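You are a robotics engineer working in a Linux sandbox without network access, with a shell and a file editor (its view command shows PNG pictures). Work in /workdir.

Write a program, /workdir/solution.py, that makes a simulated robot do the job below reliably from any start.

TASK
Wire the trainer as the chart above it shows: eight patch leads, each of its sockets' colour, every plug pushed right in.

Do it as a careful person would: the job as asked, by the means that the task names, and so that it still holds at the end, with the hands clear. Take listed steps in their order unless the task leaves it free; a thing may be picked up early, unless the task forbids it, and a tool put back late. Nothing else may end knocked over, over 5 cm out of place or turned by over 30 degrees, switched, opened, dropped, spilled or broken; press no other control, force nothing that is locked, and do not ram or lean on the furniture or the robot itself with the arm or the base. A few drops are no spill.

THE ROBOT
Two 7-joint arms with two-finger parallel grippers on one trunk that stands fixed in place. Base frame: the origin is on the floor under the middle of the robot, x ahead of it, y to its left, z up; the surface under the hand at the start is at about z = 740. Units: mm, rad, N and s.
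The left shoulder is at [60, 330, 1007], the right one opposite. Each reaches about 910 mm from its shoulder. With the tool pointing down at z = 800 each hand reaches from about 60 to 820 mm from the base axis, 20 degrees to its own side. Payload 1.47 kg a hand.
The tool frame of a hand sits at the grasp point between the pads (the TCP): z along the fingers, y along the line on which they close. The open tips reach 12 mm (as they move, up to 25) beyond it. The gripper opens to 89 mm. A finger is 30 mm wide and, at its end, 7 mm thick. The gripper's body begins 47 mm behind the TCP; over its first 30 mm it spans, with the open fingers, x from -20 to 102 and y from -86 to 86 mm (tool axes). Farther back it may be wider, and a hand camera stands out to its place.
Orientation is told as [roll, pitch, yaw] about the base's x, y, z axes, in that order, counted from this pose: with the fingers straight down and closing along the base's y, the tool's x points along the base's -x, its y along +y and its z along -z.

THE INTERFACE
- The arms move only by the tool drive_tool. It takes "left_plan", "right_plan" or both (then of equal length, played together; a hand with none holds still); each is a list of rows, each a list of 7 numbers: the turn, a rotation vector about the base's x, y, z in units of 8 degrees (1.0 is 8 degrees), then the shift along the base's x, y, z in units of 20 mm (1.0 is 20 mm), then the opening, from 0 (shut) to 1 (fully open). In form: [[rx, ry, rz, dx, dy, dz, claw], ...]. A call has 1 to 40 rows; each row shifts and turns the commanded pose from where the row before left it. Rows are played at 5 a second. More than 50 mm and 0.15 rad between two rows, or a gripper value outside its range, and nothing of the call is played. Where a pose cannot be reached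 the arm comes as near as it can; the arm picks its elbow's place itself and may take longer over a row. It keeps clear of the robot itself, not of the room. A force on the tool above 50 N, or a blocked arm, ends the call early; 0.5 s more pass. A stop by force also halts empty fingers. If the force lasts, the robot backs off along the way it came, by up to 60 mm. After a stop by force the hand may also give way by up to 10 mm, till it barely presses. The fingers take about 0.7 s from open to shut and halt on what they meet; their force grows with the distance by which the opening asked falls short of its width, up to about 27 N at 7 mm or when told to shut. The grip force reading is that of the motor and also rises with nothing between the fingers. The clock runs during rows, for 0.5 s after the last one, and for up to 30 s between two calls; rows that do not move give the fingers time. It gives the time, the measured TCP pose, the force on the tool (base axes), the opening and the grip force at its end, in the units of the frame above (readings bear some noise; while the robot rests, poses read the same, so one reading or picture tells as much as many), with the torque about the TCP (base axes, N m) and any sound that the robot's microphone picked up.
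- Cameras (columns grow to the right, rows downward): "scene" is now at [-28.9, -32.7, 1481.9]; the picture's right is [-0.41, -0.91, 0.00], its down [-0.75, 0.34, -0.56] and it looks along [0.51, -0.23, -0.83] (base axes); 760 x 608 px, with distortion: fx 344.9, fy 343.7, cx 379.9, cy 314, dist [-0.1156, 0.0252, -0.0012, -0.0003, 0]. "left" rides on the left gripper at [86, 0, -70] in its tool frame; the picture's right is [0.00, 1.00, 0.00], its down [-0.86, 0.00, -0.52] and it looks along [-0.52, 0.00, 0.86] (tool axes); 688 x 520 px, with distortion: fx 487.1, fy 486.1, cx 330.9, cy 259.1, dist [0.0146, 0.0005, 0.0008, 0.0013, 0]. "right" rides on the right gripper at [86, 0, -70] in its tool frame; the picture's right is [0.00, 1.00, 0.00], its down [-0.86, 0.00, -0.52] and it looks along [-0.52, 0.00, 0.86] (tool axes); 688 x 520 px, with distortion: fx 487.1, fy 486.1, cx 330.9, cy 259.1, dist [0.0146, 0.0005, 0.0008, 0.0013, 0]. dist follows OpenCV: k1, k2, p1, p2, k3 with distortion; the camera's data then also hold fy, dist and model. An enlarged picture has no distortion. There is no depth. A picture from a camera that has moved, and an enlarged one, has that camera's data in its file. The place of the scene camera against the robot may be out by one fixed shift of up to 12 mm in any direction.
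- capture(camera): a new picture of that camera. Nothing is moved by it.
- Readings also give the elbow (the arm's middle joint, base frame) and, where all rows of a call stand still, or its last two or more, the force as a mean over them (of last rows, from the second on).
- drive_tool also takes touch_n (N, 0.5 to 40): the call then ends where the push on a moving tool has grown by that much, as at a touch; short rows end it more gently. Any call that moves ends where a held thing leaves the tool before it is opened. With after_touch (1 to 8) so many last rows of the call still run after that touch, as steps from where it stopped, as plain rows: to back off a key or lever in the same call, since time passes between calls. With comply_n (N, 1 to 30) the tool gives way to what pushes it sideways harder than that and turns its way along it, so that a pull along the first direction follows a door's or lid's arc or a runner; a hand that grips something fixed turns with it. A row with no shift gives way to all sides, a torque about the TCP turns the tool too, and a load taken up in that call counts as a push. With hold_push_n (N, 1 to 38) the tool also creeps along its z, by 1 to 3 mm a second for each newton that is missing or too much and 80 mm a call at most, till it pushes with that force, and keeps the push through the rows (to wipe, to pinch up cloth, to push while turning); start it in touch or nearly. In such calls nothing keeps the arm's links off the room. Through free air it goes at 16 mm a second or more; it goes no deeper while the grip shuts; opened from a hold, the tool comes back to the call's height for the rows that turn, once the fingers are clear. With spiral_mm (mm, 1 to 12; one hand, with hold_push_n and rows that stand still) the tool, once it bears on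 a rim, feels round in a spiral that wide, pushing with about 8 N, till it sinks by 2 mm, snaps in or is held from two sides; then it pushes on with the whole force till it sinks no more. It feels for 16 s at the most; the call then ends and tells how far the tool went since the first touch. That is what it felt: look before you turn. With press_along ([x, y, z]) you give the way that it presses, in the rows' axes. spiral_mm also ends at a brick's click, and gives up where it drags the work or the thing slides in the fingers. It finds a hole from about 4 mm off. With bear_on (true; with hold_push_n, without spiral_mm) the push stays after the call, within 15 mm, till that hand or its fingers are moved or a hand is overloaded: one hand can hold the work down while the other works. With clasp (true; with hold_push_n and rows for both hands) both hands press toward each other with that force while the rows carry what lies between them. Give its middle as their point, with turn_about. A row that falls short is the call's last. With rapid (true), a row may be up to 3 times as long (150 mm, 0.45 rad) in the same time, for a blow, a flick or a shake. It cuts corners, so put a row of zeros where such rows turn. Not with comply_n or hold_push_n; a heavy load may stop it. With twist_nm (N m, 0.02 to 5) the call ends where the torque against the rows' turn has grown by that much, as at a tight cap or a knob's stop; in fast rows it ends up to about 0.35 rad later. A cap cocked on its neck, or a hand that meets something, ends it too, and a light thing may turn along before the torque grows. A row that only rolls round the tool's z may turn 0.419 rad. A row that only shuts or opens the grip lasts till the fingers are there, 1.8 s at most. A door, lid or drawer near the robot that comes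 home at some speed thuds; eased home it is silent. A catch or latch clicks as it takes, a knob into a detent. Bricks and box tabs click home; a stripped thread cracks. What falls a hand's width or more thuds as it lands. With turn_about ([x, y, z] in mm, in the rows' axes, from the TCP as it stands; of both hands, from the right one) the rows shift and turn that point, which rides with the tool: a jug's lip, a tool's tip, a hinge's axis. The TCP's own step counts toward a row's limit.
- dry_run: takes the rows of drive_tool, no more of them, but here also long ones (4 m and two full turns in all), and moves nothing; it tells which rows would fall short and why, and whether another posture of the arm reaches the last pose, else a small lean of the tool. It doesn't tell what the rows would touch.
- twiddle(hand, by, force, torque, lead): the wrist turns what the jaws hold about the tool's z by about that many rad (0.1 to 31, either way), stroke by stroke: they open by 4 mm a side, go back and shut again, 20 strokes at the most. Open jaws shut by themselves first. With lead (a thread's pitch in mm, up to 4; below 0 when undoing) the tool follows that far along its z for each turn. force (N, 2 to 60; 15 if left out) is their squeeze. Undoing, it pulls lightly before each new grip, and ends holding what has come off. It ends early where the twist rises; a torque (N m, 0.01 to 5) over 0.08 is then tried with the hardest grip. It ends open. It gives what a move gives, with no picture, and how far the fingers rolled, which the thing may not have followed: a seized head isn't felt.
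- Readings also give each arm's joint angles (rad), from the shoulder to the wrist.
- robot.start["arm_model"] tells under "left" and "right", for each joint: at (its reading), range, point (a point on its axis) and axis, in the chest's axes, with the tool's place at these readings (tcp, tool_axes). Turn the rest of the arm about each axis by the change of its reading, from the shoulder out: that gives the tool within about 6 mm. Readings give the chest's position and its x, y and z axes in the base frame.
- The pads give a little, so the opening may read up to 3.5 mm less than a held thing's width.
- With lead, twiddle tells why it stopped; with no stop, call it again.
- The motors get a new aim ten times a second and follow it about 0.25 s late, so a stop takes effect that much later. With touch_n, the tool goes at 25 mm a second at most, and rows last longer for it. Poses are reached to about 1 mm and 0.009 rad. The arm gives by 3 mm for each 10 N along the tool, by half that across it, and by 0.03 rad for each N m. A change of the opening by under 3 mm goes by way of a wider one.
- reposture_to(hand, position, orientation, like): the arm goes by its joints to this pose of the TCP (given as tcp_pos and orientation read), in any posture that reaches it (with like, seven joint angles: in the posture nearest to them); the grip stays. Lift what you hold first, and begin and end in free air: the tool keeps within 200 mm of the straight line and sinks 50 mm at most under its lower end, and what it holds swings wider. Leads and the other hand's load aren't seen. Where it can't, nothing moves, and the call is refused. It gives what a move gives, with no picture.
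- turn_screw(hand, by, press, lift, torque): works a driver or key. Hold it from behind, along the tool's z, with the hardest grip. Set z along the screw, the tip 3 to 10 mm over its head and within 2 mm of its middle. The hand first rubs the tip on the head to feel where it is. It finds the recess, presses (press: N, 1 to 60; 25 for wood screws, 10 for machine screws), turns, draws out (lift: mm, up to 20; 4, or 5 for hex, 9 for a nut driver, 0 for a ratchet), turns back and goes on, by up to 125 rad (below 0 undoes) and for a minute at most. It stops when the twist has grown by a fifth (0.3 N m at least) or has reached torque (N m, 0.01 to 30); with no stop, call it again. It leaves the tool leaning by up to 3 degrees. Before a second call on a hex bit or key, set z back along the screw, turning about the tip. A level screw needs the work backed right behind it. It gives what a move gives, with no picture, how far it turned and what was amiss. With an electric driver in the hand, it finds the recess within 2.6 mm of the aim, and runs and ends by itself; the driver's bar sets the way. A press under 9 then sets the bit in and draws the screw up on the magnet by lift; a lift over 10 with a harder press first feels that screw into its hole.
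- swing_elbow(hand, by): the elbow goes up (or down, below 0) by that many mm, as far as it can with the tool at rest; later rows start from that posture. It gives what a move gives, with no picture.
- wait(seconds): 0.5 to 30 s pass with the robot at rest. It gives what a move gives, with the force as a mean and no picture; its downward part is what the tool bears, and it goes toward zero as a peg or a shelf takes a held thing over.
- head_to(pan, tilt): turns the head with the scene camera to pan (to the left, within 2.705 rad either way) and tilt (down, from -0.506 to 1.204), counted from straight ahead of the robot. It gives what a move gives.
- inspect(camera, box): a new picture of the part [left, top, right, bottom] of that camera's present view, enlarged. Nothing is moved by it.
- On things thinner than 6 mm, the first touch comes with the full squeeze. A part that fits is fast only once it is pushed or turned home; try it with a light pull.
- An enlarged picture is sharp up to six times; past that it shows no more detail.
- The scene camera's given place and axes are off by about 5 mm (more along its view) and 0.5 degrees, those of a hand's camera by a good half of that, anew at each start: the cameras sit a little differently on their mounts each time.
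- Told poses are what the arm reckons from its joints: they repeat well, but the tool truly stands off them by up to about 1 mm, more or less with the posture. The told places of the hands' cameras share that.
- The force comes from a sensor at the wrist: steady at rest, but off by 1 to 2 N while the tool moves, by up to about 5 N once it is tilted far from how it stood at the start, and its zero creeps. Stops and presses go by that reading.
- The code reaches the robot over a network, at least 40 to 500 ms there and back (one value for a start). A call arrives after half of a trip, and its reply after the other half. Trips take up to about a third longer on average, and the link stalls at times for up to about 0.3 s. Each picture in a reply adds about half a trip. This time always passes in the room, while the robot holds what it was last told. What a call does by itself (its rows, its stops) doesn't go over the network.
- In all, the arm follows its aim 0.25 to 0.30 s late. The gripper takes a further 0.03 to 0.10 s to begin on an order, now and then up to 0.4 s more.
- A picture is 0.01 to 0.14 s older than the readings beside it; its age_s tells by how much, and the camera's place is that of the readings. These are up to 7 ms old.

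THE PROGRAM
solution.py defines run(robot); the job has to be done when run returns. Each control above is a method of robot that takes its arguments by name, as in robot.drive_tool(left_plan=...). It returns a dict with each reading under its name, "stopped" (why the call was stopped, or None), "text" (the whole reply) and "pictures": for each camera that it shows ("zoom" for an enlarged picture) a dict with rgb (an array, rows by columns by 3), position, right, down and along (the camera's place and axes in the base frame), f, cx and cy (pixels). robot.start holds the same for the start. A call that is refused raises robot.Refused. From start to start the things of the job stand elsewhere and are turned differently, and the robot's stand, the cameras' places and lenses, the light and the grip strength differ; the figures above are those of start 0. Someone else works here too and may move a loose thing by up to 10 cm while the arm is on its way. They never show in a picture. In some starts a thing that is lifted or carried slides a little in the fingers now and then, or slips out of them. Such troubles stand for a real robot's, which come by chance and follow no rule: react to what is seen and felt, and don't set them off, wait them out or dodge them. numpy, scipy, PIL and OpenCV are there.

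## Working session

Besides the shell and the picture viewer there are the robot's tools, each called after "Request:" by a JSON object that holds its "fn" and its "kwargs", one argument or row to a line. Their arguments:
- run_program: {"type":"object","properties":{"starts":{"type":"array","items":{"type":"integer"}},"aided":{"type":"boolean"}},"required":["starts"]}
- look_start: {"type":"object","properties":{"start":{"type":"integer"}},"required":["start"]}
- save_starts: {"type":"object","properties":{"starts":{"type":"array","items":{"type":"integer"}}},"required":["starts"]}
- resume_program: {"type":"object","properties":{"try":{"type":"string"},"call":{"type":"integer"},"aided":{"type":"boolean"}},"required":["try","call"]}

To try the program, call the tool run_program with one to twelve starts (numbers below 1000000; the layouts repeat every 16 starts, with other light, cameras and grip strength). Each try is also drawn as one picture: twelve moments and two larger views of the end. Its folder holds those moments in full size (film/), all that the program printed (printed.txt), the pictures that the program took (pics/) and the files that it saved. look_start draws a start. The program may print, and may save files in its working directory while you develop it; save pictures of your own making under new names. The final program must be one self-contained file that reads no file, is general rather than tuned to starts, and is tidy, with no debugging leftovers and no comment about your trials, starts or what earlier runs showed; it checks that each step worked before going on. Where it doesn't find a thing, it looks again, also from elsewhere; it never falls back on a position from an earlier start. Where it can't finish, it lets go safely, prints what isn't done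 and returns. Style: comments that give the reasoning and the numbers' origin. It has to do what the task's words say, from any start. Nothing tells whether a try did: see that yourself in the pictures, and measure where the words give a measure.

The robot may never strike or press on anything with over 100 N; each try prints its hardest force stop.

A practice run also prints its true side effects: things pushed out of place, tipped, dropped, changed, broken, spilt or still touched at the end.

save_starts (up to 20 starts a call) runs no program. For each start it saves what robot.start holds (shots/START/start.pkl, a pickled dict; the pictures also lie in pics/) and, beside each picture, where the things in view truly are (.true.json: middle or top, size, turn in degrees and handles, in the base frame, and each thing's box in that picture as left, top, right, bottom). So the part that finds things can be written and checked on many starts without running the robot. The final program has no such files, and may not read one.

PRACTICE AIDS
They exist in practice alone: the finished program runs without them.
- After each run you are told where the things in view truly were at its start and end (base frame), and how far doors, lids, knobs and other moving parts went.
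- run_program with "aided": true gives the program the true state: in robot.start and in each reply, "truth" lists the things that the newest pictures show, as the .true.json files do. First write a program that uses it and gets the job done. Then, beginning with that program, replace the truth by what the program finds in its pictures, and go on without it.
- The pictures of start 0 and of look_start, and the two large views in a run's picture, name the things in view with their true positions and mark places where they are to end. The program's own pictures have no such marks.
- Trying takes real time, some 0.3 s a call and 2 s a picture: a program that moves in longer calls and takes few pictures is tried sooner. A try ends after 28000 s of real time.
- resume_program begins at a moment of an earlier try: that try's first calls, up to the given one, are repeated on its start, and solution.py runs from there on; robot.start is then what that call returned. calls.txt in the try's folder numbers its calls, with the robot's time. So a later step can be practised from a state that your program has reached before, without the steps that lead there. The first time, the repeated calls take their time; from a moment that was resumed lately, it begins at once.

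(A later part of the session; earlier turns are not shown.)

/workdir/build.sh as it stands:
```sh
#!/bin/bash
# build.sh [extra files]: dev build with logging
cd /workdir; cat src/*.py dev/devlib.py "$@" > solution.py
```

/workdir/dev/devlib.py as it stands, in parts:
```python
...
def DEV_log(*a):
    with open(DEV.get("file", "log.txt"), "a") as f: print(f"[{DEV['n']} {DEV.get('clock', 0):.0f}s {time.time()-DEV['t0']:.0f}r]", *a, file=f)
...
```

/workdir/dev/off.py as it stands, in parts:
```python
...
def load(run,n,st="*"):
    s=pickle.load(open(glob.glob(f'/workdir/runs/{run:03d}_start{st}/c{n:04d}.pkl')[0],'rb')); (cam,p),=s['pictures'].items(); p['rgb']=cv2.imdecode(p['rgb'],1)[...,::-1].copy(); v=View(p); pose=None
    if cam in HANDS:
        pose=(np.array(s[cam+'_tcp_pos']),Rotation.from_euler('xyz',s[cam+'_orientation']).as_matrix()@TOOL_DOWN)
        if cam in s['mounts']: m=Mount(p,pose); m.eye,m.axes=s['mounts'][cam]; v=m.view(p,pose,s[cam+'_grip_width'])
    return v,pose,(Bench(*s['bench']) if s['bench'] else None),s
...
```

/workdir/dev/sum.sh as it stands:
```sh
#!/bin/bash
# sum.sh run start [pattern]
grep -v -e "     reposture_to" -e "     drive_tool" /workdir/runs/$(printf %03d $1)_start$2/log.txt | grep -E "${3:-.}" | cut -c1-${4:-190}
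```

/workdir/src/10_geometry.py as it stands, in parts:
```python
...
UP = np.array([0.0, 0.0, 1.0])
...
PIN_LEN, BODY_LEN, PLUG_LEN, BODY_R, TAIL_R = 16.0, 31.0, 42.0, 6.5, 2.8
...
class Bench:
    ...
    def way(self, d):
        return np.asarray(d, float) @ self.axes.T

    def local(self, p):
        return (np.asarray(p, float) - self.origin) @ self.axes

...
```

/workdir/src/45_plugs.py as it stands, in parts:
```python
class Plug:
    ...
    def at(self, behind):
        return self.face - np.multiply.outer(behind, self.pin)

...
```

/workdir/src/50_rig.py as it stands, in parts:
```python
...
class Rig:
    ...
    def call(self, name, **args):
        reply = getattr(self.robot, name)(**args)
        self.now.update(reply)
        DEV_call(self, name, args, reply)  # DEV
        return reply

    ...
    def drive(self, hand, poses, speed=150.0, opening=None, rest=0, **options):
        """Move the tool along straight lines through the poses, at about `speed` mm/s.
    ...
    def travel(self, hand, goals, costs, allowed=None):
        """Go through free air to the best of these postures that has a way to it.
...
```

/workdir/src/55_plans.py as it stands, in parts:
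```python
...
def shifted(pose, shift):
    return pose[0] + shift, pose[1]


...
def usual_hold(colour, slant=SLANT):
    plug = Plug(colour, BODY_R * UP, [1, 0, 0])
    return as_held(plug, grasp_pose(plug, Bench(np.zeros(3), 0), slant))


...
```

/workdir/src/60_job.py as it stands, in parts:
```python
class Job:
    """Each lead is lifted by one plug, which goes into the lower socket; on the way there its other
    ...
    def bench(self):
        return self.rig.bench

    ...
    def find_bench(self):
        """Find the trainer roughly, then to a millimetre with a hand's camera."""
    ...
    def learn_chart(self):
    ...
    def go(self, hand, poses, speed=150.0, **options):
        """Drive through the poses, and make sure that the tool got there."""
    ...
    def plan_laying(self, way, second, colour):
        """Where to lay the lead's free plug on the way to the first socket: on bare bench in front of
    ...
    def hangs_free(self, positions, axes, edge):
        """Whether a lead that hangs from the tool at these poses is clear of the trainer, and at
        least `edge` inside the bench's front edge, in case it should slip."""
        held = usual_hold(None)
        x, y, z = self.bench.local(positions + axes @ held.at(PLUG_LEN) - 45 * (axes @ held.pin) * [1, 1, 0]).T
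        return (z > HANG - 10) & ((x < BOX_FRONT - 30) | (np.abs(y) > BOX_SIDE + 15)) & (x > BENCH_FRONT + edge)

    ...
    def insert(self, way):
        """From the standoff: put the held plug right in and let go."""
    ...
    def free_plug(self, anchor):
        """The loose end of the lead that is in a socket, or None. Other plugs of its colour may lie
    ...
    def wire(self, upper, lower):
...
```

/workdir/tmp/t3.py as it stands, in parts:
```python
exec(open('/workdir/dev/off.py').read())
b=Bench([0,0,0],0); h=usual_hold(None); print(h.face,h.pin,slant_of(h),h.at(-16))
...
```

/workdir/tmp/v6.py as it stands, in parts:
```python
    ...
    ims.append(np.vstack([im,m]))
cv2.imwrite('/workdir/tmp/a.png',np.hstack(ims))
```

Request:
{"fn": "run_program", "kwargs": {
  "starts": [4,5,9,2],
  "aided": true
}}

```text
start 4: the program ran to its end; ended at 768 s after 419 calls; force stops 1, the hardest at 50 N; side effects: none; picture: runs/012_start4/film.png
truly, at the start (base frame, mm): red patch lead middle [469.0, 352.0, 745.0]; red plug middle [443.0, 263.0, 746.0], turned -18.0 degrees; red plug middle [468.0, 250.0, 746.0], turned -21.0 degrees; blue patch lead middle [628.0, 492.0, 743.0]; blue plug middle [583.0, 401.0, 746.0], turned -16.0 degrees; blue plug middle [619.0, 391.0, 746.0], turned -16.0 degrees; yellow patch lead middle [343.0, 355.0, 743.0]; yellow plug middle [344.0, 254.0, 746.0], turned 11.0 degrees; yellow plug middle [381.0, 261.0, 746.0], turned 11.0 degrees; yellow patch lead middle [533.0, -272.0, 743.0]; yellow plug middle [504.0, -175.0, 746.0], turned 6.0 degrees; yellow plug middle [542.0, -171.0, 746.0], turned 6.0 degrees; yellow patch lead middle [414.0, 440.0, 743.0]; yellow plug middle [418.0, 339.0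, 746.0], turned 13.0 degrees; yellow plug middle [455.0, 348.0, 746.0], turned 13.0 degrees; green patch lead middle [442.0, -129.0, 748.0]
truly, at the end (base frame, mm): red patch lead middle [450.0, 354.0, 744.0]; red plug middle [441.0, 265.0, 746.0], turned -4.0 degrees; red plug middle [482.0, 251.0, 746.0], turned -1.0 degrees; blue patch lead middle [492.0, 199.0, 865.0]; blue plug middle [518.0, 257.0, 808.0], turned 99.0 degrees; blue plug middle [578.0, 215.0, 868.0], turned 98.0 degrees; yellow patch lead middle [487.0, 151.0, 780.0]; yellow plug middle [470.0, 293.0, 746.0], turned 6.0 degrees; yellow plug middle [518.0, 131.0, 807.0], turned 99.0 degrees; yellow patch lead middle [534.0, 122.0, 859.0]; yellow plug middle [518.0, 47.0, 808.0], turned 115.0 degrees; yellow plug middle [578.0, 131.0, 868.0], turned 83.0 degrees; yellow patch lead middle [486.0, 104.0, 863.0]; yellow plug middle [518.0, 173.0, 808.0], turned 99.0 degrees; yellow plug middle [578.0, 89.0, 867.0], turned 97.0 degrees; green patch lead middle [519.0, -1.0, 842.0]

start 5: the program ran to its end; ended at 887 s after 515 calls; force stops 0; side effects: none; picture: runs/012_start5/film.png
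truly, at the start (base frame, mm): red patch lead middle [282.0, 276.0, 743.0]; red plug middle [332.0, 188.0, 746.0], turned 40.0 degrees; red plug middle [361.0, 212.0, 746.0], turned 40.0 degrees; blue patch lead middle [661.0, 397.0, 743.0]; blue plug middle [634.0, 299.0, 746.0], turned -5.0 degrees; blue plug middle [672.0, 296.0, 746.0], turned -5.0 degrees; yellow patch lead middle [291.0, 438.0, 743.0]; yellow plug middle [282.0, 337.0, 746.0], turned 6.0 degrees; yellow plug middle [320.0, 340.0, 746.0], turned 6.0 degrees; yellow patch lead middle [471.0, -316.0, 743.0]; yellow plug middle [457.0, -216.0, 746.0], turned -3.0 degrees; yellow plug middle [495.0, -218.0, 746.0], turned -3.0 degrees; yellow patch lead middle [459.0, 392.0, 743.0]; yellow plug middle [417.0, 300.0, 746.0], turned -14.0 degrees; yellow plug middle [453.0, 291.0, 746.0], turned -14.0 degrees; green patch lead middle [402.0, -225.0, 743.0]
truly, at the end (base frame, mm): red patch lead middle [438.0, 187.0, 834.0]; red plug middle [468.0, 165.0, 808.0], turned 99.0 degrees; red plug middle [528.0, 207.0, 867.0], turned 98.0 degrees; blue patch lead middle [442.0, 149.0, 864.0]; blue plug middle [468.0, 207.0, 808.0], turned 98.0 degrees; blue plug middle [528.0, 165.0, 867.0], turned 97.0 degrees; yellow patch lead middle [462.0, 208.0, 813.0]; yellow plug middle [415.0, 335.0, 747.0], turned -165.0 degrees; yellow plug middle [468.0, 123.0, 808.0], turned 99.0 degrees; yellow patch lead middle [453.0, 65.0, 841.0]; yellow plug middle [468.0, -3.0, 808.0], turned 114.0 degrees; yellow plug middle [528.0, 81.0, 867.0], turned 84.0 degrees; yellow patch lead middle [419.0, 107.0, 770.0]; yellow plug middle [468.0, 81.0, 808.0], turned 99.0 degrees; yellow plug middle [365.0, 243.0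, 746.0], turned -159.0 degrees; green patch lead middle [330.0, 12.0, 777.0]

start 9: the program ran to its end; ended at 918 s after 453 calls; force stops 0; side effects: none; picture: runs/012_start9/film.png
truly, at the start (base frame, mm): red patch lead middle [522.0, 179.0, 743.0]; red plug middle [482.0, 86.0, 746.0], turned -13.0 degrees; red plug middle [519.0, 78.0, 746.0], turned -13.0 degrees; blue patch lead middle [657.0, 310.0, 743.0]; blue plug middle [640.0, 210.0, 746.0], turned 1.0 degrees; blue plug middle [678.0, 211.0, 746.0], turned 1.0 degrees; yellow patch lead middle [499.0, 305.0, 743.0]; yellow plug middle [482.0, 204.0, 746.0], turned 1.0 degrees; yellow plug middle [520.0, 205.0, 746.0], turned 1.0 degrees; yellow patch lead middle [590.0, -414.0, 743.0]; yellow plug middle [556.0, -318.0, 746.0], turned 8.0 degrees; yellow plug middle [594.0, -313.0, 746.0], turned 8.0 degrees; yellow patch lead middle [580.0, 278.0, 743.0]; yellow plug middle [564.0, 178.0, 746.0], turned 1.0 degrees; yellow plug middle [602.0, 179.0, 746.0], turned 1.0 degrees; green patch lead middle [457.0, -317.0, 743.0]
truly, at the end (base frame, mm): red patch lead middle [543.0, 90.0, 833.0]; red plug middle [568.0, 65.0, 808.0], turned 99.0 degrees; red plug middle [628.0, 107.0, 868.0], turned 135.0 degrees; blue patch lead middle [579.0, 45.0, 844.0]; blue plug middle [568.0, 107.0, 807.0], turned 98.0 degrees; blue plug middle [628.0, 65.0, 868.0], turned 97.0 degrees; yellow patch lead middle [524.0, 3.0, 858.0]; yellow plug middle [568.0, -19.0, 808.0], turned 98.0 degrees; yellow plug middle [628.0, 23.0, 868.0], turned 105.0 degrees; yellow patch lead middle [545.0, -36.0, 848.0]; yellow plug middle [566.0, -103.0, 809.0], turned 117.0 degrees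; yellow plug middle [628.0, -19.0, 867.0], turned 117.0 degrees; yellow patch lead middle [532.0, -23.0, 855.0]; yellow plug middle [628.0, -61.0, 868.0], turned -132.0 degrees; yellow plug middle [568.0, 23.0, 808.0], turned 99.0 degrees; green patch lead middle [568.0, -113.0, 834.0]

start 2: the program ran to its end; ended at 1068 s after 516 calls; force stops 0; side effects: none; picture: runs/012_start2/film.png
truly, at the start (base frame, mm): red patch lead middle [355.0, 766.0, 743.0]; red plug middle [329.0, 668.0, 746.0], turned -4.0 degrees; red plug middle [367.0, 665.0, 746.0], turned -4.0 degrees; blue patch lead middle [528.0, 797.0, 743.0]; blue plug middle [531.0, 695.0, 746.0], turned 13.0 degrees; blue plug middle [569.0, 704.0, 746.0], turned 13.0 degrees; yellow patch lead middle [292.0, 680.0, 743.0]; yellow plug middle [279.0, 579.0, 746.0], turned -19.0 degrees; yellow patch lead middle [401.0, 182.0, 747.0]; yellow plug middle [339.0, 263.0, 746.0], turned 11.0 degrees; yellow plug middle [376.0, 270.0, 746.0], turned 11.0 degrees; yellow patch lead middle [464.0, 752.0, 743.0]; yellow plug middle [444.0, 653.0, 746.0], turned -1.0 degrees; yellow plug middle [482.0, 653.0, 746.0], turned -1.0 degrees; green patch lead middle [424.0, 71.0, 743.0]; green plug middle [393.0, 167.0, 746.0], turned 7.0 degrees
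truly, at the end (base frame, mm): red patch lead middle [334.0, 489.0, 772.0]; red plug middle [418.0, 515.0, 807.0], turned 98.0 degrees; red plug middle [275.0, 386.0, 746.0], turned -40.0 degrees; blue patch lead middle [389.0, 503.0, 826.0]; blue plug middle [418.0, 557.0, 808.0], turned 99.0 degrees; blue plug middle [297.0, 536.0, 757.0], turned 114.0 degrees; yellow patch lead middle [391.0, 456.0, 837.0]; yellow plug middle [478.0, 473.0, 867.0], turned -56.0 degrees; yellow plug middle [418.0, 431.0, 808.0], turned 99.0 degrees; yellow patch lead middle [399.0, 408.0, 847.0]; yellow plug middle [418.0, 347.0, 808.0], turned 114.0 degrees; yellow plug middle [478.0, 431.0, 867.0], turned -115.0 degrees; yellow patch lead middle [390.0, 402.0, 858.0]; yellow plug middle [418.0, 473.0, 807.0], turned 98.0 degrees; yellow plug middle [478.0, 389.0, 868.0], turned 98.0 degrees; green patch lead middle [414.0, 73.0, 743.0]
```

```bash
cd /workdir; dev/sum.sh 12 9 "===|SETB|probe|push|free plug \[|move plug|lay |gripped" 170
```

```text
[12 29s 47r] === lead 7 12
[23 55s 88r] lay 5.2 [-180.87   81.29    6.5 ] [-0.27  0.96  0.  ]
[30 75s 138r] gripped front -1.3 (89) rear 0.3 (0.172)
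[32 81s 148r] probe (0, 0) from [-9.18 -1.03 -0.47] to [ 8.02 -0.89 -0.26] F [-3.9   0.72 -0.92]
[33 84s 156r] push True [16.7  -2.54 -0.57] F [-2.12 -0.32 -1.09]
[39 92s 170r] free plug [-148.12   51.14    6.5 ] [-0.95  0.3   0.  ] planned [-180.87   81.29    6.5 ] [-0.27  0.96  0.  ]
[39 92s 172r] move plug green [-148.12   51.14    6.5 ] to [-170.    99.     6.5] [0.3  0.95 0.  ] {'slant': 90, 'twist': 0} 0.0
[49 117s 211r] SETBACK the free plug had to be turned first
[51 124s 221r] free plug [-177.59  100.67    6.5 ] [-0.18  0.98  0.  ] planned [-170.    99.     6.5] [0.3  0.95 0.  ]
[61 149s 261r] gripped front -1.9 (60) rear -1.0 (0.066)
[63 155s 273r] probe (0, 0) from [-9.03 -0.62 -0.26] to [ 8.78 -0.96 -0.38] F [-2.48 -0.76 -1.37]
[64 158s 280r] push True [17.24 -0.76 -0.5 ] F [-3.61 -0.18 -0.07]
[70 164s 295r] === lead 3 13
[79 187s 328r] lay 2.8 [-170.   -213.28    6.5 ] [ 0.01 -1.    0.  ]
[83 198s 356r] gripped front -1.8 (75) rear -1.1 (0.162)
[85 203s 369r] probe (0, 0) from [-9.4   0.94 -0.39] to [ 7.38 -1.3  -0.59] F [-4.31 -0.49 -0.27]
[86 206s 379r] push False [15.64 -2.13 -0.65] F [-3.75  0.6  -1.04]
[89 210s 392r] gripped front -3.5 (73) rear -0.3 (0.182)
[91 215s 407r] probe (0, 0) from [-9.08  0.4  -0.44] to [ 8.75 -1.23 -1.24] F [-3.25 -1.06 -0.67]
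[92 219s 418r] push True [17.36 -3.83 -0.98] F [-6.1   2.86 -0.81]
[99 228s 437r] free plug [-139.01 -234.6     6.5 ] [ 0.01 -1.    0.  ] planned [-170.   -213.28    6.5 ] [ 0.01 -1.    0.  ]
[107 244s 463r] gripped front -0.7 (65) rear -0.8 (0.094)
[109 250s 475r] probe (0, 0) from [-8.72 -0.09  0.32] to [ 9.41 -0.31  0.05] F [-3.68  0.47 -0.74]
[110 253s 483r] push True [17.32 -0.28  0.56] F [-1.55  0.06  0.17]
[115 258s 492r] === lead 5 14
[123 277s 518r] lay 0.2 [-170.   -285.28    6.5 ] [ 0.01 -1.    0.  ]
[127 289s 546r] gripped front -1.5 (90) rear -0.4 (0.191)
[131 296s 563r] probe (0, 0) from [-9.52 -0.52 -0.41] to [ 7.92 -0.36 -0.  ] F [-3.24 -1.15  1.07]
[132 299s 573r] push True [18.05 -0.95 -0.56] F [-3.74 -0.68 -0.81]
[139 308s 591r] free plug [-153.35 -266.44    6.5 ] [-0.06 -1.    0.  ] planned [-170.   -285.28    6.5 ] [ 0.01 -1.    0.  ]
[147 324s 618r] gripped front -1.9 (85) rear -0.9 (0.087)
[149 329s 630r] probe (0, 0) from [-8.42 -0.07  0.8 ] to [ 9.33 -0.87  0.46] F [-3.17 -1.5   0.37]
[150 333s 638r] push True [18.6  -0.69  0.69] F [-4.1   0.56 -0.09]
[155 338s 647r] === lead 6 15
[157 340s 652r] move plug green [  65.63 -284.83    6.5 ] to [  20.  -280.     6.5] [-0.26  0.97  0.  ] {'slant': 75, 'twist': 0} 0.20062687656029932
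[166 361s 680r] SETBACK a lead had to be moved first
[174 383s 711r] lay 0.2 [-170.   -327.28    6.5 ] [ 0.01 -1.    0.  ]
[179 395s 742r] gripped front -0.5 (65) rear -0.7 (0.160)
[183 402s 758r] probe (0, 0) from [-9.4   0.39 -0.43] to [ 8.78 -0.91 -0.37] F [-3.32 -0.63 -0.53]
[184 406s 765r] push True [17.77 -1.15 -0.4 ] F [-1.12 -1.13  1.07]
[190 413s 777r] free plug [-156.44 -299.22    6.5 ] [-0.54 -0.84  0.  ] planned [-170.   -327.28    6.5 ] [ 0.01 -1.    0.  ]
[198 430s 810r] gripped front -2.4 (87) rear -1.5 (0.094)
[202 437s 824r] probe (0, 0) from [-8.52 -0.37 -0.31] to [ 8.73 -0.8   0.29] F [-3.17 -0.77  1.07]
[203 441s 830r] push True [19.81 -0.84  0.43] F [-2.32  0.39  2.41]
[208 446s 836r] === lead 2 11
[217 468s 863r] lay 0.4 [-170.    201.28    6.5 ] [-0.01  1.    0.  ]
[225 485s 894r] gripped front -0.7 (72) rear -1.5 (0.113)
[227 490s 905r] probe (0, 0) from [-8.37  0.6  -0.59] to [ 8.21 -1.45  0.94] F [-2.84 -1.77  0.99]
[228 494s 911r] push True [16.55 -2.35  0.96] F [-1.98 -0.87  1.  ]
[235 504s 926r] free plug [-185.35  205.79    6.5 ] [-0.41  0.91  0.  ] planned [-170.    201.28    6.5 ] [-0.01  1.    0.  ]
[243 520s 945r] gripped front -1.2 (60) rear 0.4 (0.084)
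[245 526s 953r] probe (0, 0) from [-8.93 -0.6   0.12] to [ 9.05 -0.18 -0.28] F [-2.47 -0.44  1.27]
[246 529s 957r] push True [18.62  0.24 -0.39] F [-1.89  0.27  2.59]
[251 534s 963r] === lead 4 10
[259 552s 982r] lay 0.5 [-170.    243.28    6.5 ] [-0.01  1.    0.  ]
[266 568s 1016r] gripped front -1.8 (74) rear -0.6 (0.133)
[268 573s 1032r] probe (0, 0) from [-8.49  0.5   0.12] to [ 8.42 -1.25  0.59] F [-2.62 -0.55  2.13]
[269 577s 1040r] push True [17.31 -1.45  0.45] F [-0.72 -1.32  0.64]
[281 595s 1069r] free plug [-91.45 252.02   6.5 ] [-0.26  0.97  0.  ] planned [-170.    243.28    6.5 ] [-0.01  1.    0.  ]
[281 595s 1071r] move plug yellow [-91.45 252.02   6.5 ] to [-170.   -27.     6.5] [ 0.26 -0.97  0.  ] {'slant': 75, 'twist': 0} 0.0
[291 619s 1118r] SETBACK the free plug had to be turned first
[294 627s 1128r] free plug [-177.5   -27.08    6.5 ] [ 0.03 -1.    0.  ] planned [-170.   -27.     6.5] [ 0.26 -0.97  0.  ]
[305 653s 1175r] gripped front -2.0 (59) rear -0.6 (0.103)
[309 660s 1193r] probe (0, 0) from [-8.82 -1.31 -0.03] to [ 9.16 -0.82  0.8 ] F [-3.31  0.45  2.57]
[310 663s 1202r] push True [17.96 -0.38  0.49] F [-3.89  1.64  0.72]
[315 668s 1214r] === lead 0 9
[324 691s 1249r] lay 0.2 [-170.    285.28    6.5 ] [-0.01  1.    0.  ]
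[333 720s 1334r] gripped front -0.7 (96) rear -2.5 (0.099)
[339 729s 1356r] probe (0, 0) from [-8.76  0.28 -0.37] to [ 7.78 -2.3   0.5 ] F [-3.75 -1.02  0.76]
[340 733s 1363r] push True [18.32 -2.45  0.26] F [-2.2  -1.07  1.04]
[347 743s 1381r] free plug [-141.35  290.14    6.5 ] [-0.28  0.96  0.  ] planned [-170.    285.28    6.5 ] [-0.01  1.    0.  ]
[353 756s 1399r] SETBACK the left hand was stopped: stopped in row 9 (left hand): the held thing left the tool; the commanded pose is now the measured one
[355 759s 1404r] free plug [-145.11  297.13    6.5 ] [-0.26  0.96  0.  ] planned [-141.35  290.14    6.5 ] [-0.28  0.96  0.  ]
[364 777s 1436r] gripped front -2.0 (75) rear -0.3 (0.065)
[366 782s 1449r] probe (0, 0) from [-7.72 -0.21 -0.47] to [ 9.5  -0.68 -0.49] F [-3.1   0.03  1.33]
[367 786s 1459r] push True [17.48 -0.43 -0.75] F [-3.95  0.8   0.7 ]
[372 791s 1470r] === lead 1 8
[381 810s 1503r] lay 1.3 [-170.    297.28    6.5 ] [-0.01  1.    0.  ]
[389 828s 1549r] gripped front -2.2 (79) rear -1.0 (0.102)
[393 836s 1569r] probe (0, 0) from [-8.51  0.45 -0.12] to [ 8.02 -1.55  0.67] F [-3.75 -0.45  1.  ]
[394 839s 1580r] push True [18.73 -1.89  0.88] F [-1.98 -0.59  1.19]
[401 850s 1599r] free plug [-104.19  245.41    6.5 ] [-0.46  0.89  0.  ] planned [-170.    297.28    6.5 ] [-0.01  1.    0.  ]
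[401 850s 1602r] move plug blue [-104.19  245.41    6.5 ] to [-170.    57.     6.5] [ 0.46 -0.89  0.  ] {'slant': 90, 'twist': 0} 0.0
[410 876s 1653r] SETBACK the free plug had to be turned first
[413 879s 1658r] free plug [-191.8    77.87    6.5 ] [0.12 0.99 0.  ] planned [-170.    57.     6.5] [ 0.46 -0.89  0.  ]
[422 897s 1684r] gripped front -1.9 (78) rear -0.6 (0.060)
[424 902s 1692r] probe (0, 0) from [-8.97  1.18 -0.24] to [ 8.2  -1.2  -0.74] F [-3.88 -0.85  1.67]
[425 906s 1698r] push True [18.96 -0.81 -0.92] F [-1.48 -0.76  0.51]
```

View /workdir/runs/012_start9/film.png

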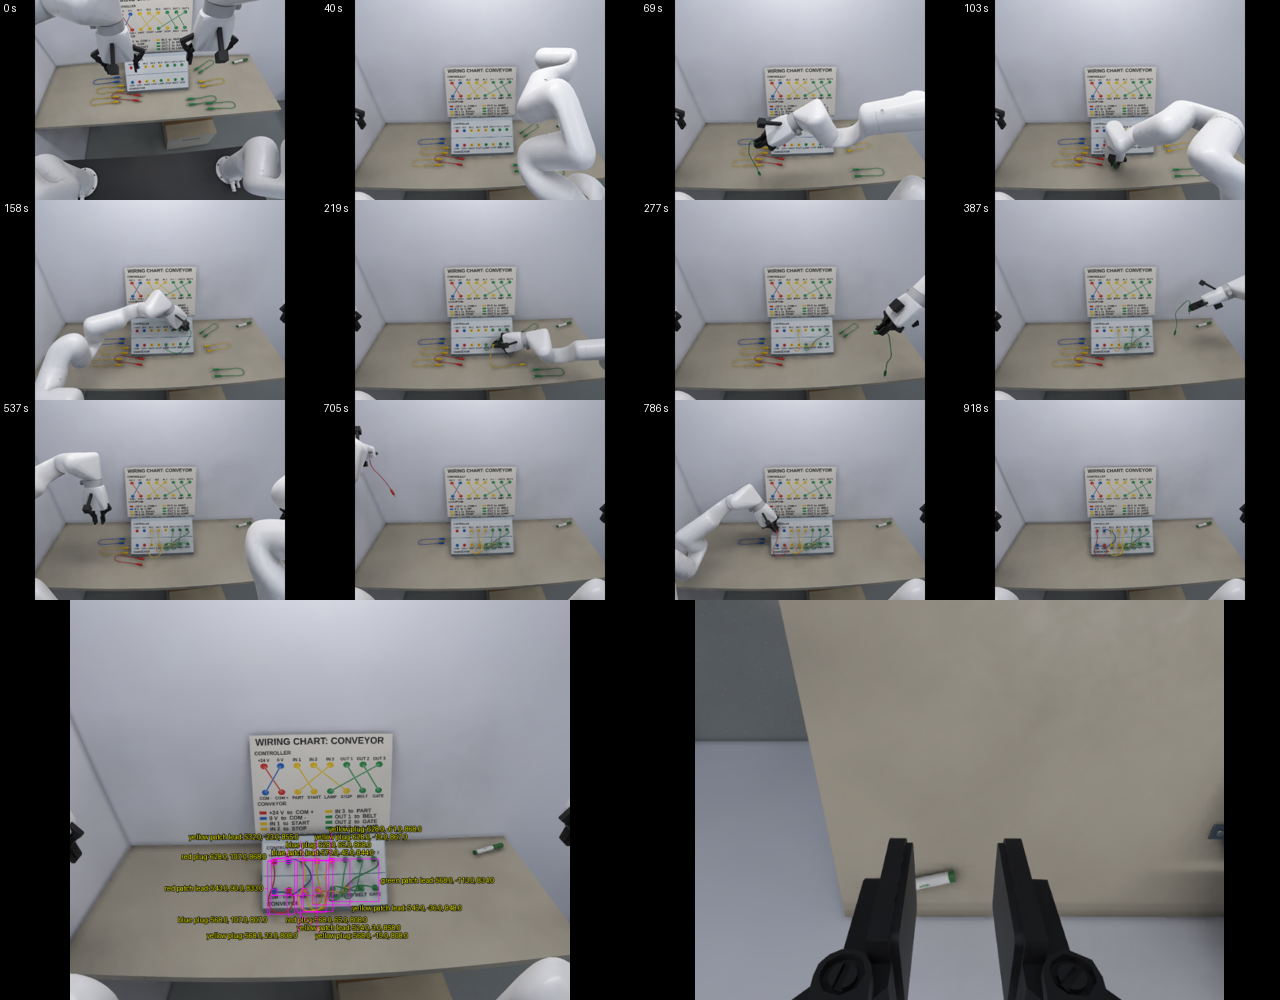

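```bash
cd /workdir && for s in 4 5 2; do echo "#### $s"; dev/sum.sh 12 $s "===|SETB|push False|move plug" 150 | awk '{k=$0; sub(/^\[[^]]*\] /,"",k); if(k==p){n++}else{if(n)print "   x" n; n=0; print}; p=k}'; done; cat runs/012_*/log.txt | grep -c "probe (0, 0)"; cat runs/012_*/log.txt | grep -c "probe"
```

```text
#### 4
[12 15s 32r] === lead 7 12
[39 69s 143r] move plug green [-207.03   76.34    6.5 ] to [-170.     9.     6.5] [0.22 0.97 0.  ] {'slant': 75, 'twist': 0} 0.0
[48 91s 179r] SETBACK the free plug had to be turned first
[71 136s 257r] === lead 3 13
[109 204s 411r] SETBACK the yellow plug sits badly in the fingers
[133 246s 502r] === lead 5 14
[175 324s 675r] === lead 6 15
[217 398s 825r] === lead 2 11
[245 447s 908r] move plug yellow [-96.26 193.38   6.5 ] to [-170.   -69.     6.5] [ 0.44 -0.9   0.  ] {'slant': 90, 'twist': 0} 0.03660089027693686
[248 455s 916r] SETBACK the left hand was stopped: stopped in row 4 (left hand): the force on the tool passed its limit at 50 N (the readings are from
[251 460s 924r] move plug yellow [-96.71 195.34   6.5 ] to [-170.   -99.     6.5] [ 0.32 -0.95  0.  ] {'slant': 75, 'twist': 0} 0.15513428849697464
[256 470s 934r] SETBACK the fingers came down on something
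[260 476s 943r] move plug yellow [-96.15 195.17   6.5 ] to [-170.   -99.     6.5] [ 0.31 -0.95  0.  ] {'slant': 75, 'twist': 0} 0.1175930181128684
[264 485s 950r] SETBACK the fingers came down on something
[267 490s 958r] move plug yellow [-96.51 195.34   6.5 ] to [-170.   -99.     6.5] [ 0.32 -0.95  0.  ] {'slant': 75, 'twist': 0} 0.7567669684398018
[272 500s 966r] SETBACK the fingers came down on something
[275 506s 975r] move plug yellow [-95.96 195.64   6.5 ] to [-170.   -99.     6.5] [ 0.31 -0.95  0.  ] {'slant': 75, 'twist': 0} 0.7733371444485586
[279 515s 981r] SETBACK the fingers came down on something
[283 521s 991r] move plug yellow [-95.59 195.47   6.5 ] to [-170.   -99.     6.5] [ 0.32 -0.95  0.  ] {'slant': 75, 'twist': 0} 0.7883938753042236
[288 531s 999r] SETBACK the fingers came down on something
[290 534s 1002r] === lead 4 10
[330 603s 1146r] === lead 0 9
[332 606s 1153r] move plug red [-116.39  143.6     6.5 ] to [-190.   190.     6.5] [-0.21 -0.98  0.  ] {'slant': 75, 'twist': 0} 0.147222305895414
[336 618s 1169r] SETBACK the fingers came down on something
[339 627s 1182r] move plug red [-117.08  143.64    6.5 ] to [-190.   190.     6.5] [-0.21 -0.98  0.  ] {'slant': 75, 'twist': 0} 0.07934214203135273
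[343 637s 1195r] SETBACK the fingers came down on something
[346 642s 1205r] move plug red [-116.27  143.89    6.5 ] to [-190.   190.     6.5] [-0.21 -0.98  0.  ] {'slant': 75, 'twist': 0} 0.0
[350 649s 1218r] SETBACK the fingers came down on something
[353 655s 1230r] move plug red [-116.57  143.89    6.5 ] to [-190.   190.     6.5] [-0.21 -0.98  0.  ] {'slant': 75, 'twist': 0} 0.0
[357 662s 1243r] SETBACK the fingers came down on something
[360 668s 1252r] move plug red [-116.12  144.      6.5 ] to [-190.   190.     6.5] [-0.21 -0.98  0.  ] {'slant': 75, 'twist': 0} 0.11520309229079234
[364 676s 1264r] SETBACK the fingers came down on something
[367 681s 1275r] move plug red [-116.29  143.68    6.5 ] to [-190.   190.     6.5] [-0.21 -0.98  0.  ] {'slant': 75, 'twist': 0} 0.07666468563669045
[371 688s 1286r] SETBACK the fingers came down on something
[373 691s 1291r] === lead 1 8
#### 5
[12 17s 34r] === lead 7 12
[47 86s 166r] SETBACK the lead's free plug isn't in sight
   x5
[104 190s 338r] === lead 3 13
[146 270s 499r] === lead 5 14
[185 337s 635r] === lead 6 15
[187 339s 639r] move plug green [  75.87 -277.91    6.5 ] to [  50.  -310.     6.5] [-0.56  0.83  0.  ] {'slant': 75, 'twist': 0} 0.34665240324498353
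[197 357s 666r] SETBACK a lead had to be moved first
[200 362s 675r] move plug green [ 123.13 -249.23    6.5 ] to [  20.  -250.     6.5] [0.02 1.   0.  ] {'slant': 75, 'twist': 0} 1.7538404813035318
[210 381s 704r] SETBACK a lead had to be moved first
[214 393s 720r] SETBACK another lead lies against the green plug
[239 442s 813r] move plug green [ -16.52 -298.66    6.5 ] to [-170.   -87.     6.5] [0.4  0.92 0.  ] {'slant': 75, 'twist': 0} 0.23172716788285228
[248 460s 841r] SETBACK the free plug had to be turned first
[268 488s 885r] === lead 2 11
[306 555s 997r] SETBACK the fingers came down on something
   x5
[343 617s 1100r] === lead 4 10
[370 668s 1209r] SETBACK the fingers came down on something
   x5
[407 731s 1321r] === lead 0 9
[448 804s 1483r] === lead 1 8
#### 2
[13 17s 37r] === lead 7 12
[40 79s 158r] move plug green [-118.43   43.35    6.5 ] to [-170.    99.     6.5] [-0.68 -0.74  0.  ] {'slant': 90, 'twist': 0} 0.28153655024495106
[52 104s 200r] SETBACK the free plug had to be turned first
[55 110s 211r] move plug green [-148.83  113.13    6.5 ] to [-170.  -111.     6.5] [-0.43 -0.9   0.  ] {'slant': 90, 'twist': 0} 4.916885629508265
[65 133s 247r] SETBACK the free plug had to be turned first
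[84 170s 320r] === lead 3 13
[105 222s 431r] push False [ 9.82 -4.41 -0.4 ] F [-22.34   5.16   0.39]
[111 235s 470r] push False [ 9.37 -4.47 -0.27] F [-21.07   4.51   0.21]
[140 288s 592r] === lead 5 14
[143 293s 600r] move plug green [  87.06 -238.45    6.5 ] to [  50.  -280.     6.5] [-0.29  0.96  0.  ] {'slant': 75, 'twist': 0} 1.713178384608475
[153 315s 631r] SETBACK a lead had to be moved first
[155 321s 641r] move plug green [  38.63 -280.41    6.5 ] to [ -10.  -280.     6.5] [-0.38  0.93  0.  ] {'slant': 75, 'twist': 0} 0.0
[164 341s 671r] SETBACK a lead had to be moved first
[182 385s 759r] push False [10.77 -3.78 -0.11] F [-3.04  3.71 -0.87]
[215 435s 850r] move plug green [-135.15 -282.19    6.5 ] to [-170.  -195.     6.5] [0.15 0.99 0.  ] {'slant': 75, 'twist': 0} 1.9619014057299402e-05
[224 458s 879r] SETBACK the free plug had to be turned first
[246 501s 932r] === lead 6 15
[250 511s 942r] move plug green [ -68.32 -232.28    6.5 ] to [-100.  -310.     6.5] [-0.11  0.99  0.  ] {'slant': 75, 'twist': 0} 0.0
[254 523s 952r] SETBACK the fingers came down on something
[257 531s 960r] move plug green [ -56.3 -226.     6.5] to [-130.  -190.     6.5] [-0.18  0.98  0.  ] {'slant': 75, 'twist': 0} 0.0
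[261 542s 969r] SETBACK the fingers came down on something
[264 550s 977r] move plug green [ -68.   -232.35    6.5 ] to [-100.  -310.     6.5] [-0.11  0.99  0.  ] {'slant': 75, 'twist': 0} 0.0
[268 561s 985r] SETBACK the fingers came down on something
[271 570s 994r] move plug green [ -67.44 -232.25    6.5 ] to [-100.  -310.     6.5] [-0.1   0.99  0.  ] {'slant': 75, 'twist': 0} 0.0
[275 581s 1002r] SETBACK the fingers came down on something
[278 589s 1014r] move plug green [ -67.67 -232.06    6.5 ] to [-100.  -310.     6.5] [-0.1   0.99  0.  ] {'slant': 75, 'twist': 0} 0.0
[282 601s 1028r] SETBACK the fingers came down on something
[285 609s 1040r] move plug green [ -68.16 -232.28    6.5 ] to [-100.  -310.     6.5] [-0.11  0.99  0.  ] {'slant': 75, 'twist': 0} 0.0
[289 620s 1054r] SETBACK the fingers came down on something
[291 623s 1059r] === lead 2 11
[319 674s 1166r] move plug yellow [-121.75  188.85    6.5 ] to [-170.   -69.     6.5] [-0.43 -0.9   0.  ] {'slant': 75, 'twist': 0} 1.1390197500855779
[328 695s 1203r] SETBACK the free plug had to be turned first
[346 731s 1278r] === lead 4 10
[386 804s 1438r] === lead 0 9
[421 872s 1562r] SETBACK the red plug isn't where it was
   x3
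[441 913s 1624r] SETBACK the fingers didn't close on the red plug alone
   x1
[452 934s 1654r] === lead 1 8
[481 990s 1734r] move plug blue [-161.09  135.01    6.5 ] to [-170.   237.     6.5] [-0.44 -0.9   0.  ] {'slant': 90, 'twist': 0} 0.21543605668941984
[486 1002s 1747r] SETBACK the fingers came down on something
[489 1010s 1757r] move plug blue [-168.91  131.49    6.5 ] to [-170.   237.     6.5] [-0.43 -0.9   0.  ] {'slant': 75, 'twist': 0} 0.00467888579226911
[491 1015s 1762r] SETBACK the blue plug isn't where it was
[493 1020s 1768r] move plug blue [-169.04  131.84    6.5 ] to [-170.   237.     6.5] [-0.42 -0.91  0.  ] {'slant': 75, 'twist': 0} 0.00439596366210466
[495 1026s 1774r] SETBACK the blue plug isn't where it was
[497 1032s 1780r] move plug blue [-169.21  131.64    6.5 ] to [-170.   237.     6.5] [-0.41 -0.91  0.  ] {'slant': 75, 'twist': 0} 0.0
[499 1038s 1785r] SETBACK the blue plug isn't where it was
[501 1044s 1791r] move plug blue [-169.26  131.81    6.5 ] to [-170.   237.     6.5] [-0.42 -0.91  0.  ] {'slant': 75, 'twist': 0} 0.0
[503 1050s 1797r] SETBACK the blue plug isn't where it was
[505 1056s 1803r] move plug blue [-168.88  131.94    6.5 ] to [-170.   237.     6.5] [-0.42 -0.91  0.  ] {'slant': 75, 'twist': 0} 0.0
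[507 1062s 1809r] SETBACK the blue plug isn't where it was
59
67
```

```bash
cd /workdir && cat > dev/pv.py <<'E'
# pv.py cols width run:start:call ... -> tmp/a.png
exec(open('/workdir/dev/off.py').read())
c,w=int(sys.argv[1]),int(sys.argv[2]); ims=[]
for a in sys.argv[3:]:
    r,s,n=map(int,a.split(':'))
    fs=sorted(glob.glob(f'/workdir/runs/{r:03d}_start{s}/c*.pkl')); ns=[int(f[-8:-4]) for f in fs]; n=max(k for k in ns if k<=n)
    v,pose,b,st=load(r,n,s); im=v.rgb[...,::-1].copy()
    if pose is not None: im=im[::-1,::-1].copy()
    h=int(w*520/688); k=min(w/im.shape[1],h/im.shape[0]); im=cv2.resize(im,None,fx=k,fy=k,interpolation=cv2.INTER_AREA)
    o=np.zeros((h,w,3),np.uint8); o[:im.shape[0],:im.shape[1]]=im[:h,:w]; cv2.putText(o,f'{r}:{s}:{n}',(4,14),0,0.5,(0,0,255),1); ims.append(o)
while len(ims)%c: ims.append(ims[0]*0)
cv2.imwrite('/workdir/tmp/a.png',np.vstack([np.hstack(ims[i:i+c]) for i in range(0,len(ims),c)]))
E
python dev/pv.py 3 500 12:4:247 12:4:254 12:4:334 12:5:47 12:5:304 12:5:368 12:2:252 12:2:421 12:2:491; grep -A3 -E "^\[(247|254|334) .*close look" runs/012_start4/log.txt | cut -c1-250;  grep -A3 -E "^\[(304|368) .*close look" runs/012_start5/log.txt | cut -c1-200; grep -A3 -E "^\[(252) .*close look" runs/012_start2/log.txt | cut -c1-200
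```

```text
[247 453s 915r] close look [0.06 1.57 0.  ] 0.6125 crowding 250
[248 453s 916r]     drive_tool left 2.3s 1.8r [464.9 285.8 783.8] F [ 1.1 -0.1  0.7] w 26.0 q [-2.24 -0.21  2.38  2.46  0.27  0.55 -1.39] stopped in row 4 (left hand): the force on the tool passed its limit at 50 N (the readings are from after the st
[248 455s 916r] SETBACK the left hand was stopped: stopped in row 4 (left hand): the force on the tool passed its limit at 50 N (the readings are from after the stop); the commanded pose is now the measured one
[249 455s 918r]     drive_tool left 2.3s 1.4r [465.8 285.6 904. ] F [1.1 0.1 0.8] w 26.0 q [-2.2   0.17  2.33  2.36 -0.16  0.92 -1.07]  ["left joints allow a turn about the tool's z of: [2.618, -4.189]", 'stops so far: 1, the hardest at 50 N']
--
[254 467s 931r] close look [-0.93  7.33  0.  ] 0.675 crowding 259
[255 467s 933r]     drive_tool left 2.0s 1.9r [464.6 287.1 784. ] F [ 0.7 -0.1  0.9] w 26.0 q [-0.32  0.24  0.51  2.35 -0.53  0.77 -0.71]  ["left joints allow a turn about the tool's z of: [2.618, -3.84]", 'stops so far: 1, the hardest at 50 N']
[256 469s 934r]     drive_tool left 1.1s 1.0r [464.9 286.3 783.3] F [ 0.9 -0.1  1.1] w 26.0 q [-0.31  0.24  0.51  2.35 -0.53  0.76 -0.7 ] stopped in row 2 (left hand): TOUCH ["left joints allow a turn about the tool's z of: [2.618, -3.84]", 'stops so
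[256 470s 934r] touch True [-0.28 -0.6  15.3 ]
--
[334 615s 1163r] close look [-0.28  0.95  0.  ] 0.8625 crowding 145
[335 615s 1165r]     drive_tool left 1.9s 2.9r [444.7 278.5 783.9] F [0.9 0.3 0.5] w 26.0 q [ 1.65 -1.57 -1.56  2.39 -1.36  1.42  2.25]  ["left joints allow a turn about the tool's z of: [5.236, -0.873]", 'stops so far: 1, the hardest at 50 N']
[336 617s 1169r]     drive_tool left 1.2s 3.3r [445.2 278.3 782.8] F [0.9 0.3 1.6] w 26.0 q [ 1.65 -1.57 -1.56  2.39 -1.37  1.41  2.25] stopped in row 3 (left hand): TOUCH ["left joints allow a turn about the tool's z of: [5.236, -0.873]", 'stops so 
[336 618s 1169r] touch True [ 0.29 -0.14 14.8 ]
[304 552s 993r] close look [2.61 0.25 0.  ] 0.85 crowding 248
[305 552s 995r]     drive_tool left 1.8s 2.2r [371.2 221.9 784.5] F [ 0.5 -0.5 -0.3] w 26.0 q [-1.89 -0.24  2.43  2.42 -0.24  0.95 -0.56]  ["left joints allow a turn about the tool's z of: [2.618, -4.
[306 554s 997r]     drive_tool left 1.3s 2.1r [371.1 221.7 781.1] F [ 0.5 -0.6  0.3] w 26.0 q [-1.88 -0.25  2.43  2.42 -0.23  0.93 -0.57] stopped in row 3 (left hand): TOUCH ["left joints allow a turn
[306 555s 997r] touch True [-0.14 -0.46 12.71]
--
[368 665s 1202r] close look [ 2.5  -0.69  0.  ] 0.8375 crowding 249
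[369 665s 1206r]     drive_tool left 1.9s 3.7r [371.2 221.9 784.8] F [ 1.  -0.3 -0.6] w 26.0 q [ 1.42  0.28 -0.88  2.43 -0.16  0.93 -0.62]  ["left joints allow a turn about the tool's z of: [2.443, -4
[370 667s 1209r]     drive_tool left 1.2s 3.0r [371.2 222.2 781.3] F [ 0.9 -0.2  0.3] w 26.0 q [ 1.41  0.29 -0.87  2.43 -0.15  0.92 -0.63] stopped in row 3 (left hand): TOUCH ["left joints allow a tur
[370 668s 1209r] touch True [ 0.03  0.22 12.91]
[252 518s 949r] close look [13.5  7.7  0. ] 0.5125 crowding 240
[253 518s 950r]     drive_tool right 2.4s 1.9r [391.8 153.5 783.8] F [-0.5  0.3 -0.2] w 26.0 q [0.78 0.53 0.17 1.96 0.19 0.47 2.25]  ["right joints allow a turn about the tool's z of: [1.222, -6.109]"
[254 521s 952r]     drive_tool right 1.7s 1.7r [392.2 153.4 777.5] F [0.  0.2 0.4] w 26.0 q [0.78 0.55 0.16 1.96 0.2  0.45 2.25] stopped in row 5 (right hand): TOUCH ["right joints allow a turn about 
[254 523s 952r] touch True [0.14 0.2  9.09]
```

View /workdir/tmp/a.png

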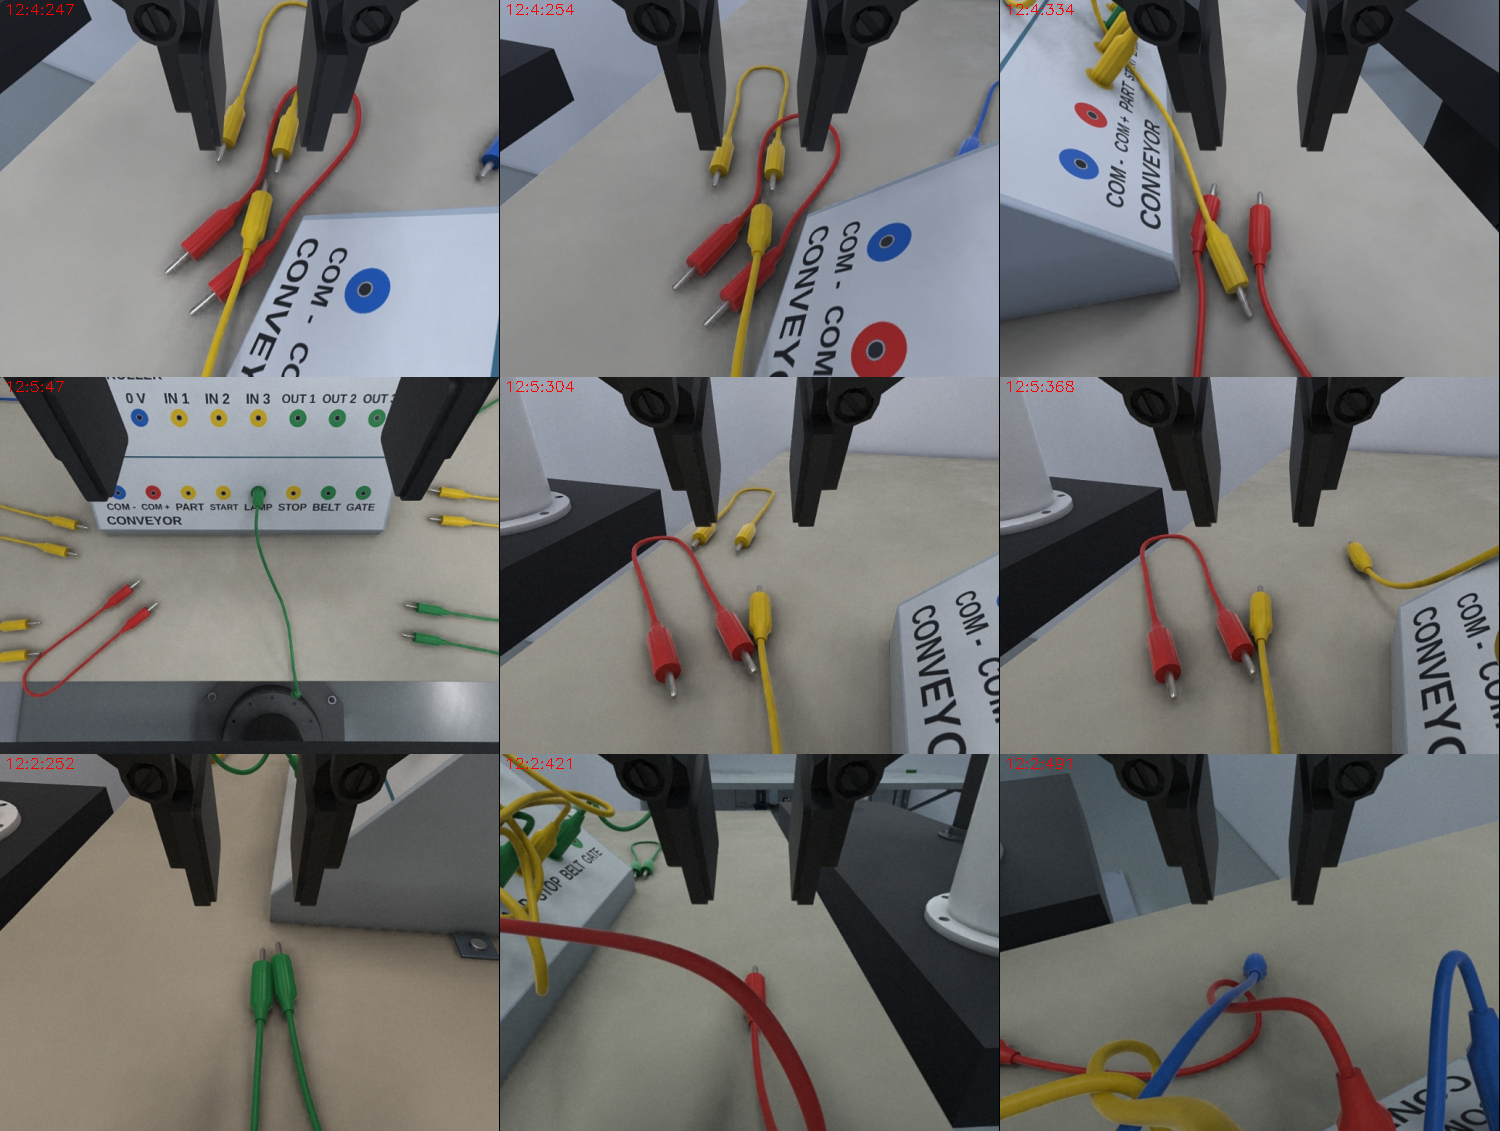

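```bash
cd /workdir && python - <<'E'
import numpy as np,glob
R=[l.split() for f in glob.glob('runs/012_*/err.txt') for l in open(f)]
for name in ('drive_tool','reposture_to'):
    A=np.array([[float(x) for x in r[2:]] for r in R if r[1]==name]); A=A[(A[:,5]==0)&(A[:,4]<2.5)]
    print(name,len(A),'mean',A[:,:4].mean(0).round(2),'sd',A[:,:3].std(0).round(2),'p99',np.percentile(np.linalg.norm(A[:,:3],axis=1),[50,90,99,100]).round(2))
E
cat > dev/e9.py <<'E'
class Done(Exception): pass
def sample(self,hand,n,tag):
    rig=self.rig; p,a=rig.pose(hand); tail=p+a@usual_hold(None).at(PLUG_LEN); out=[]; t0=rig.now["clock"]
    for k in range(n):
        r=rig.robot.capture(camera="scene"); t=[np.array(x["centre"]) for x in r["truth"] if x["name"]==self.held.colour+" plug"]
        t=[c for c in t if c[2]>752 and np.linalg.norm(c-tail)>100]
        if t: out.append((r["clock"]-t0,*(t[0]-tail)))
    DEV_log(tag,hand," ".join("%.1f:(%d,%d,%d)"%o for o in out))
def lay_and_insert(self,way,second):
    rig=self.rig; hand=way.hand
    sample(self,hand,5,"lifted")
    plug, poses, postures, costs = self.plan_laying(way, second, self.held.colour)
    rules = [lambda p, a: self.hangs_free(p, a, 25), lambda p, a: self.hangs_free(p, a, -40), None]
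    all(rig.travel(way.hand, postures, costs, allowed) is None for allowed in rules)
    sample(self,hand,7,"arrived")
    rig.call("wait",seconds=6); sample(self,hand,6,"waited")
    top=rig.aim[hand]
    rig.drive(hand,[shifted(top,-70*UP)],50); rig.drive(hand,[top],35); sample(self,hand,6,"dabbed")
    self.go(way.hand, poses[1:], 110)
    DEV_log("planned",self.bench.local(plug.face),plug.pin); self.laid[way.socket]=plug
    self.insert(way)
    p=self.free_plug(way.socket); DEV_log("found",p and (self.bench.local(p.face),p.pin))
    raise Done
Job.lay_and_insert=lay_and_insert
def run(robot):
    job=Job(robot)
    job.find_bench(); job.learn_chart()
    for u,l in ((6,15),(0,9)):
        try: job.wire(u,l)
        except Done: pass
E
./build.sh dev/e9.py; python -c "import solution"
```

```text
drive_tool 668 mean [ 0.01  0.09 -0.05  0.3 ] sd [0.78 0.68 0.75] p99 [ 0.68  1.32  3.68 14.24]
reposture_to 475 mean [-0.01 -0.01  0.    0.22] sd [0.34 0.37 0.35] p99 [0.52 0.89 1.25 1.8 ]
```

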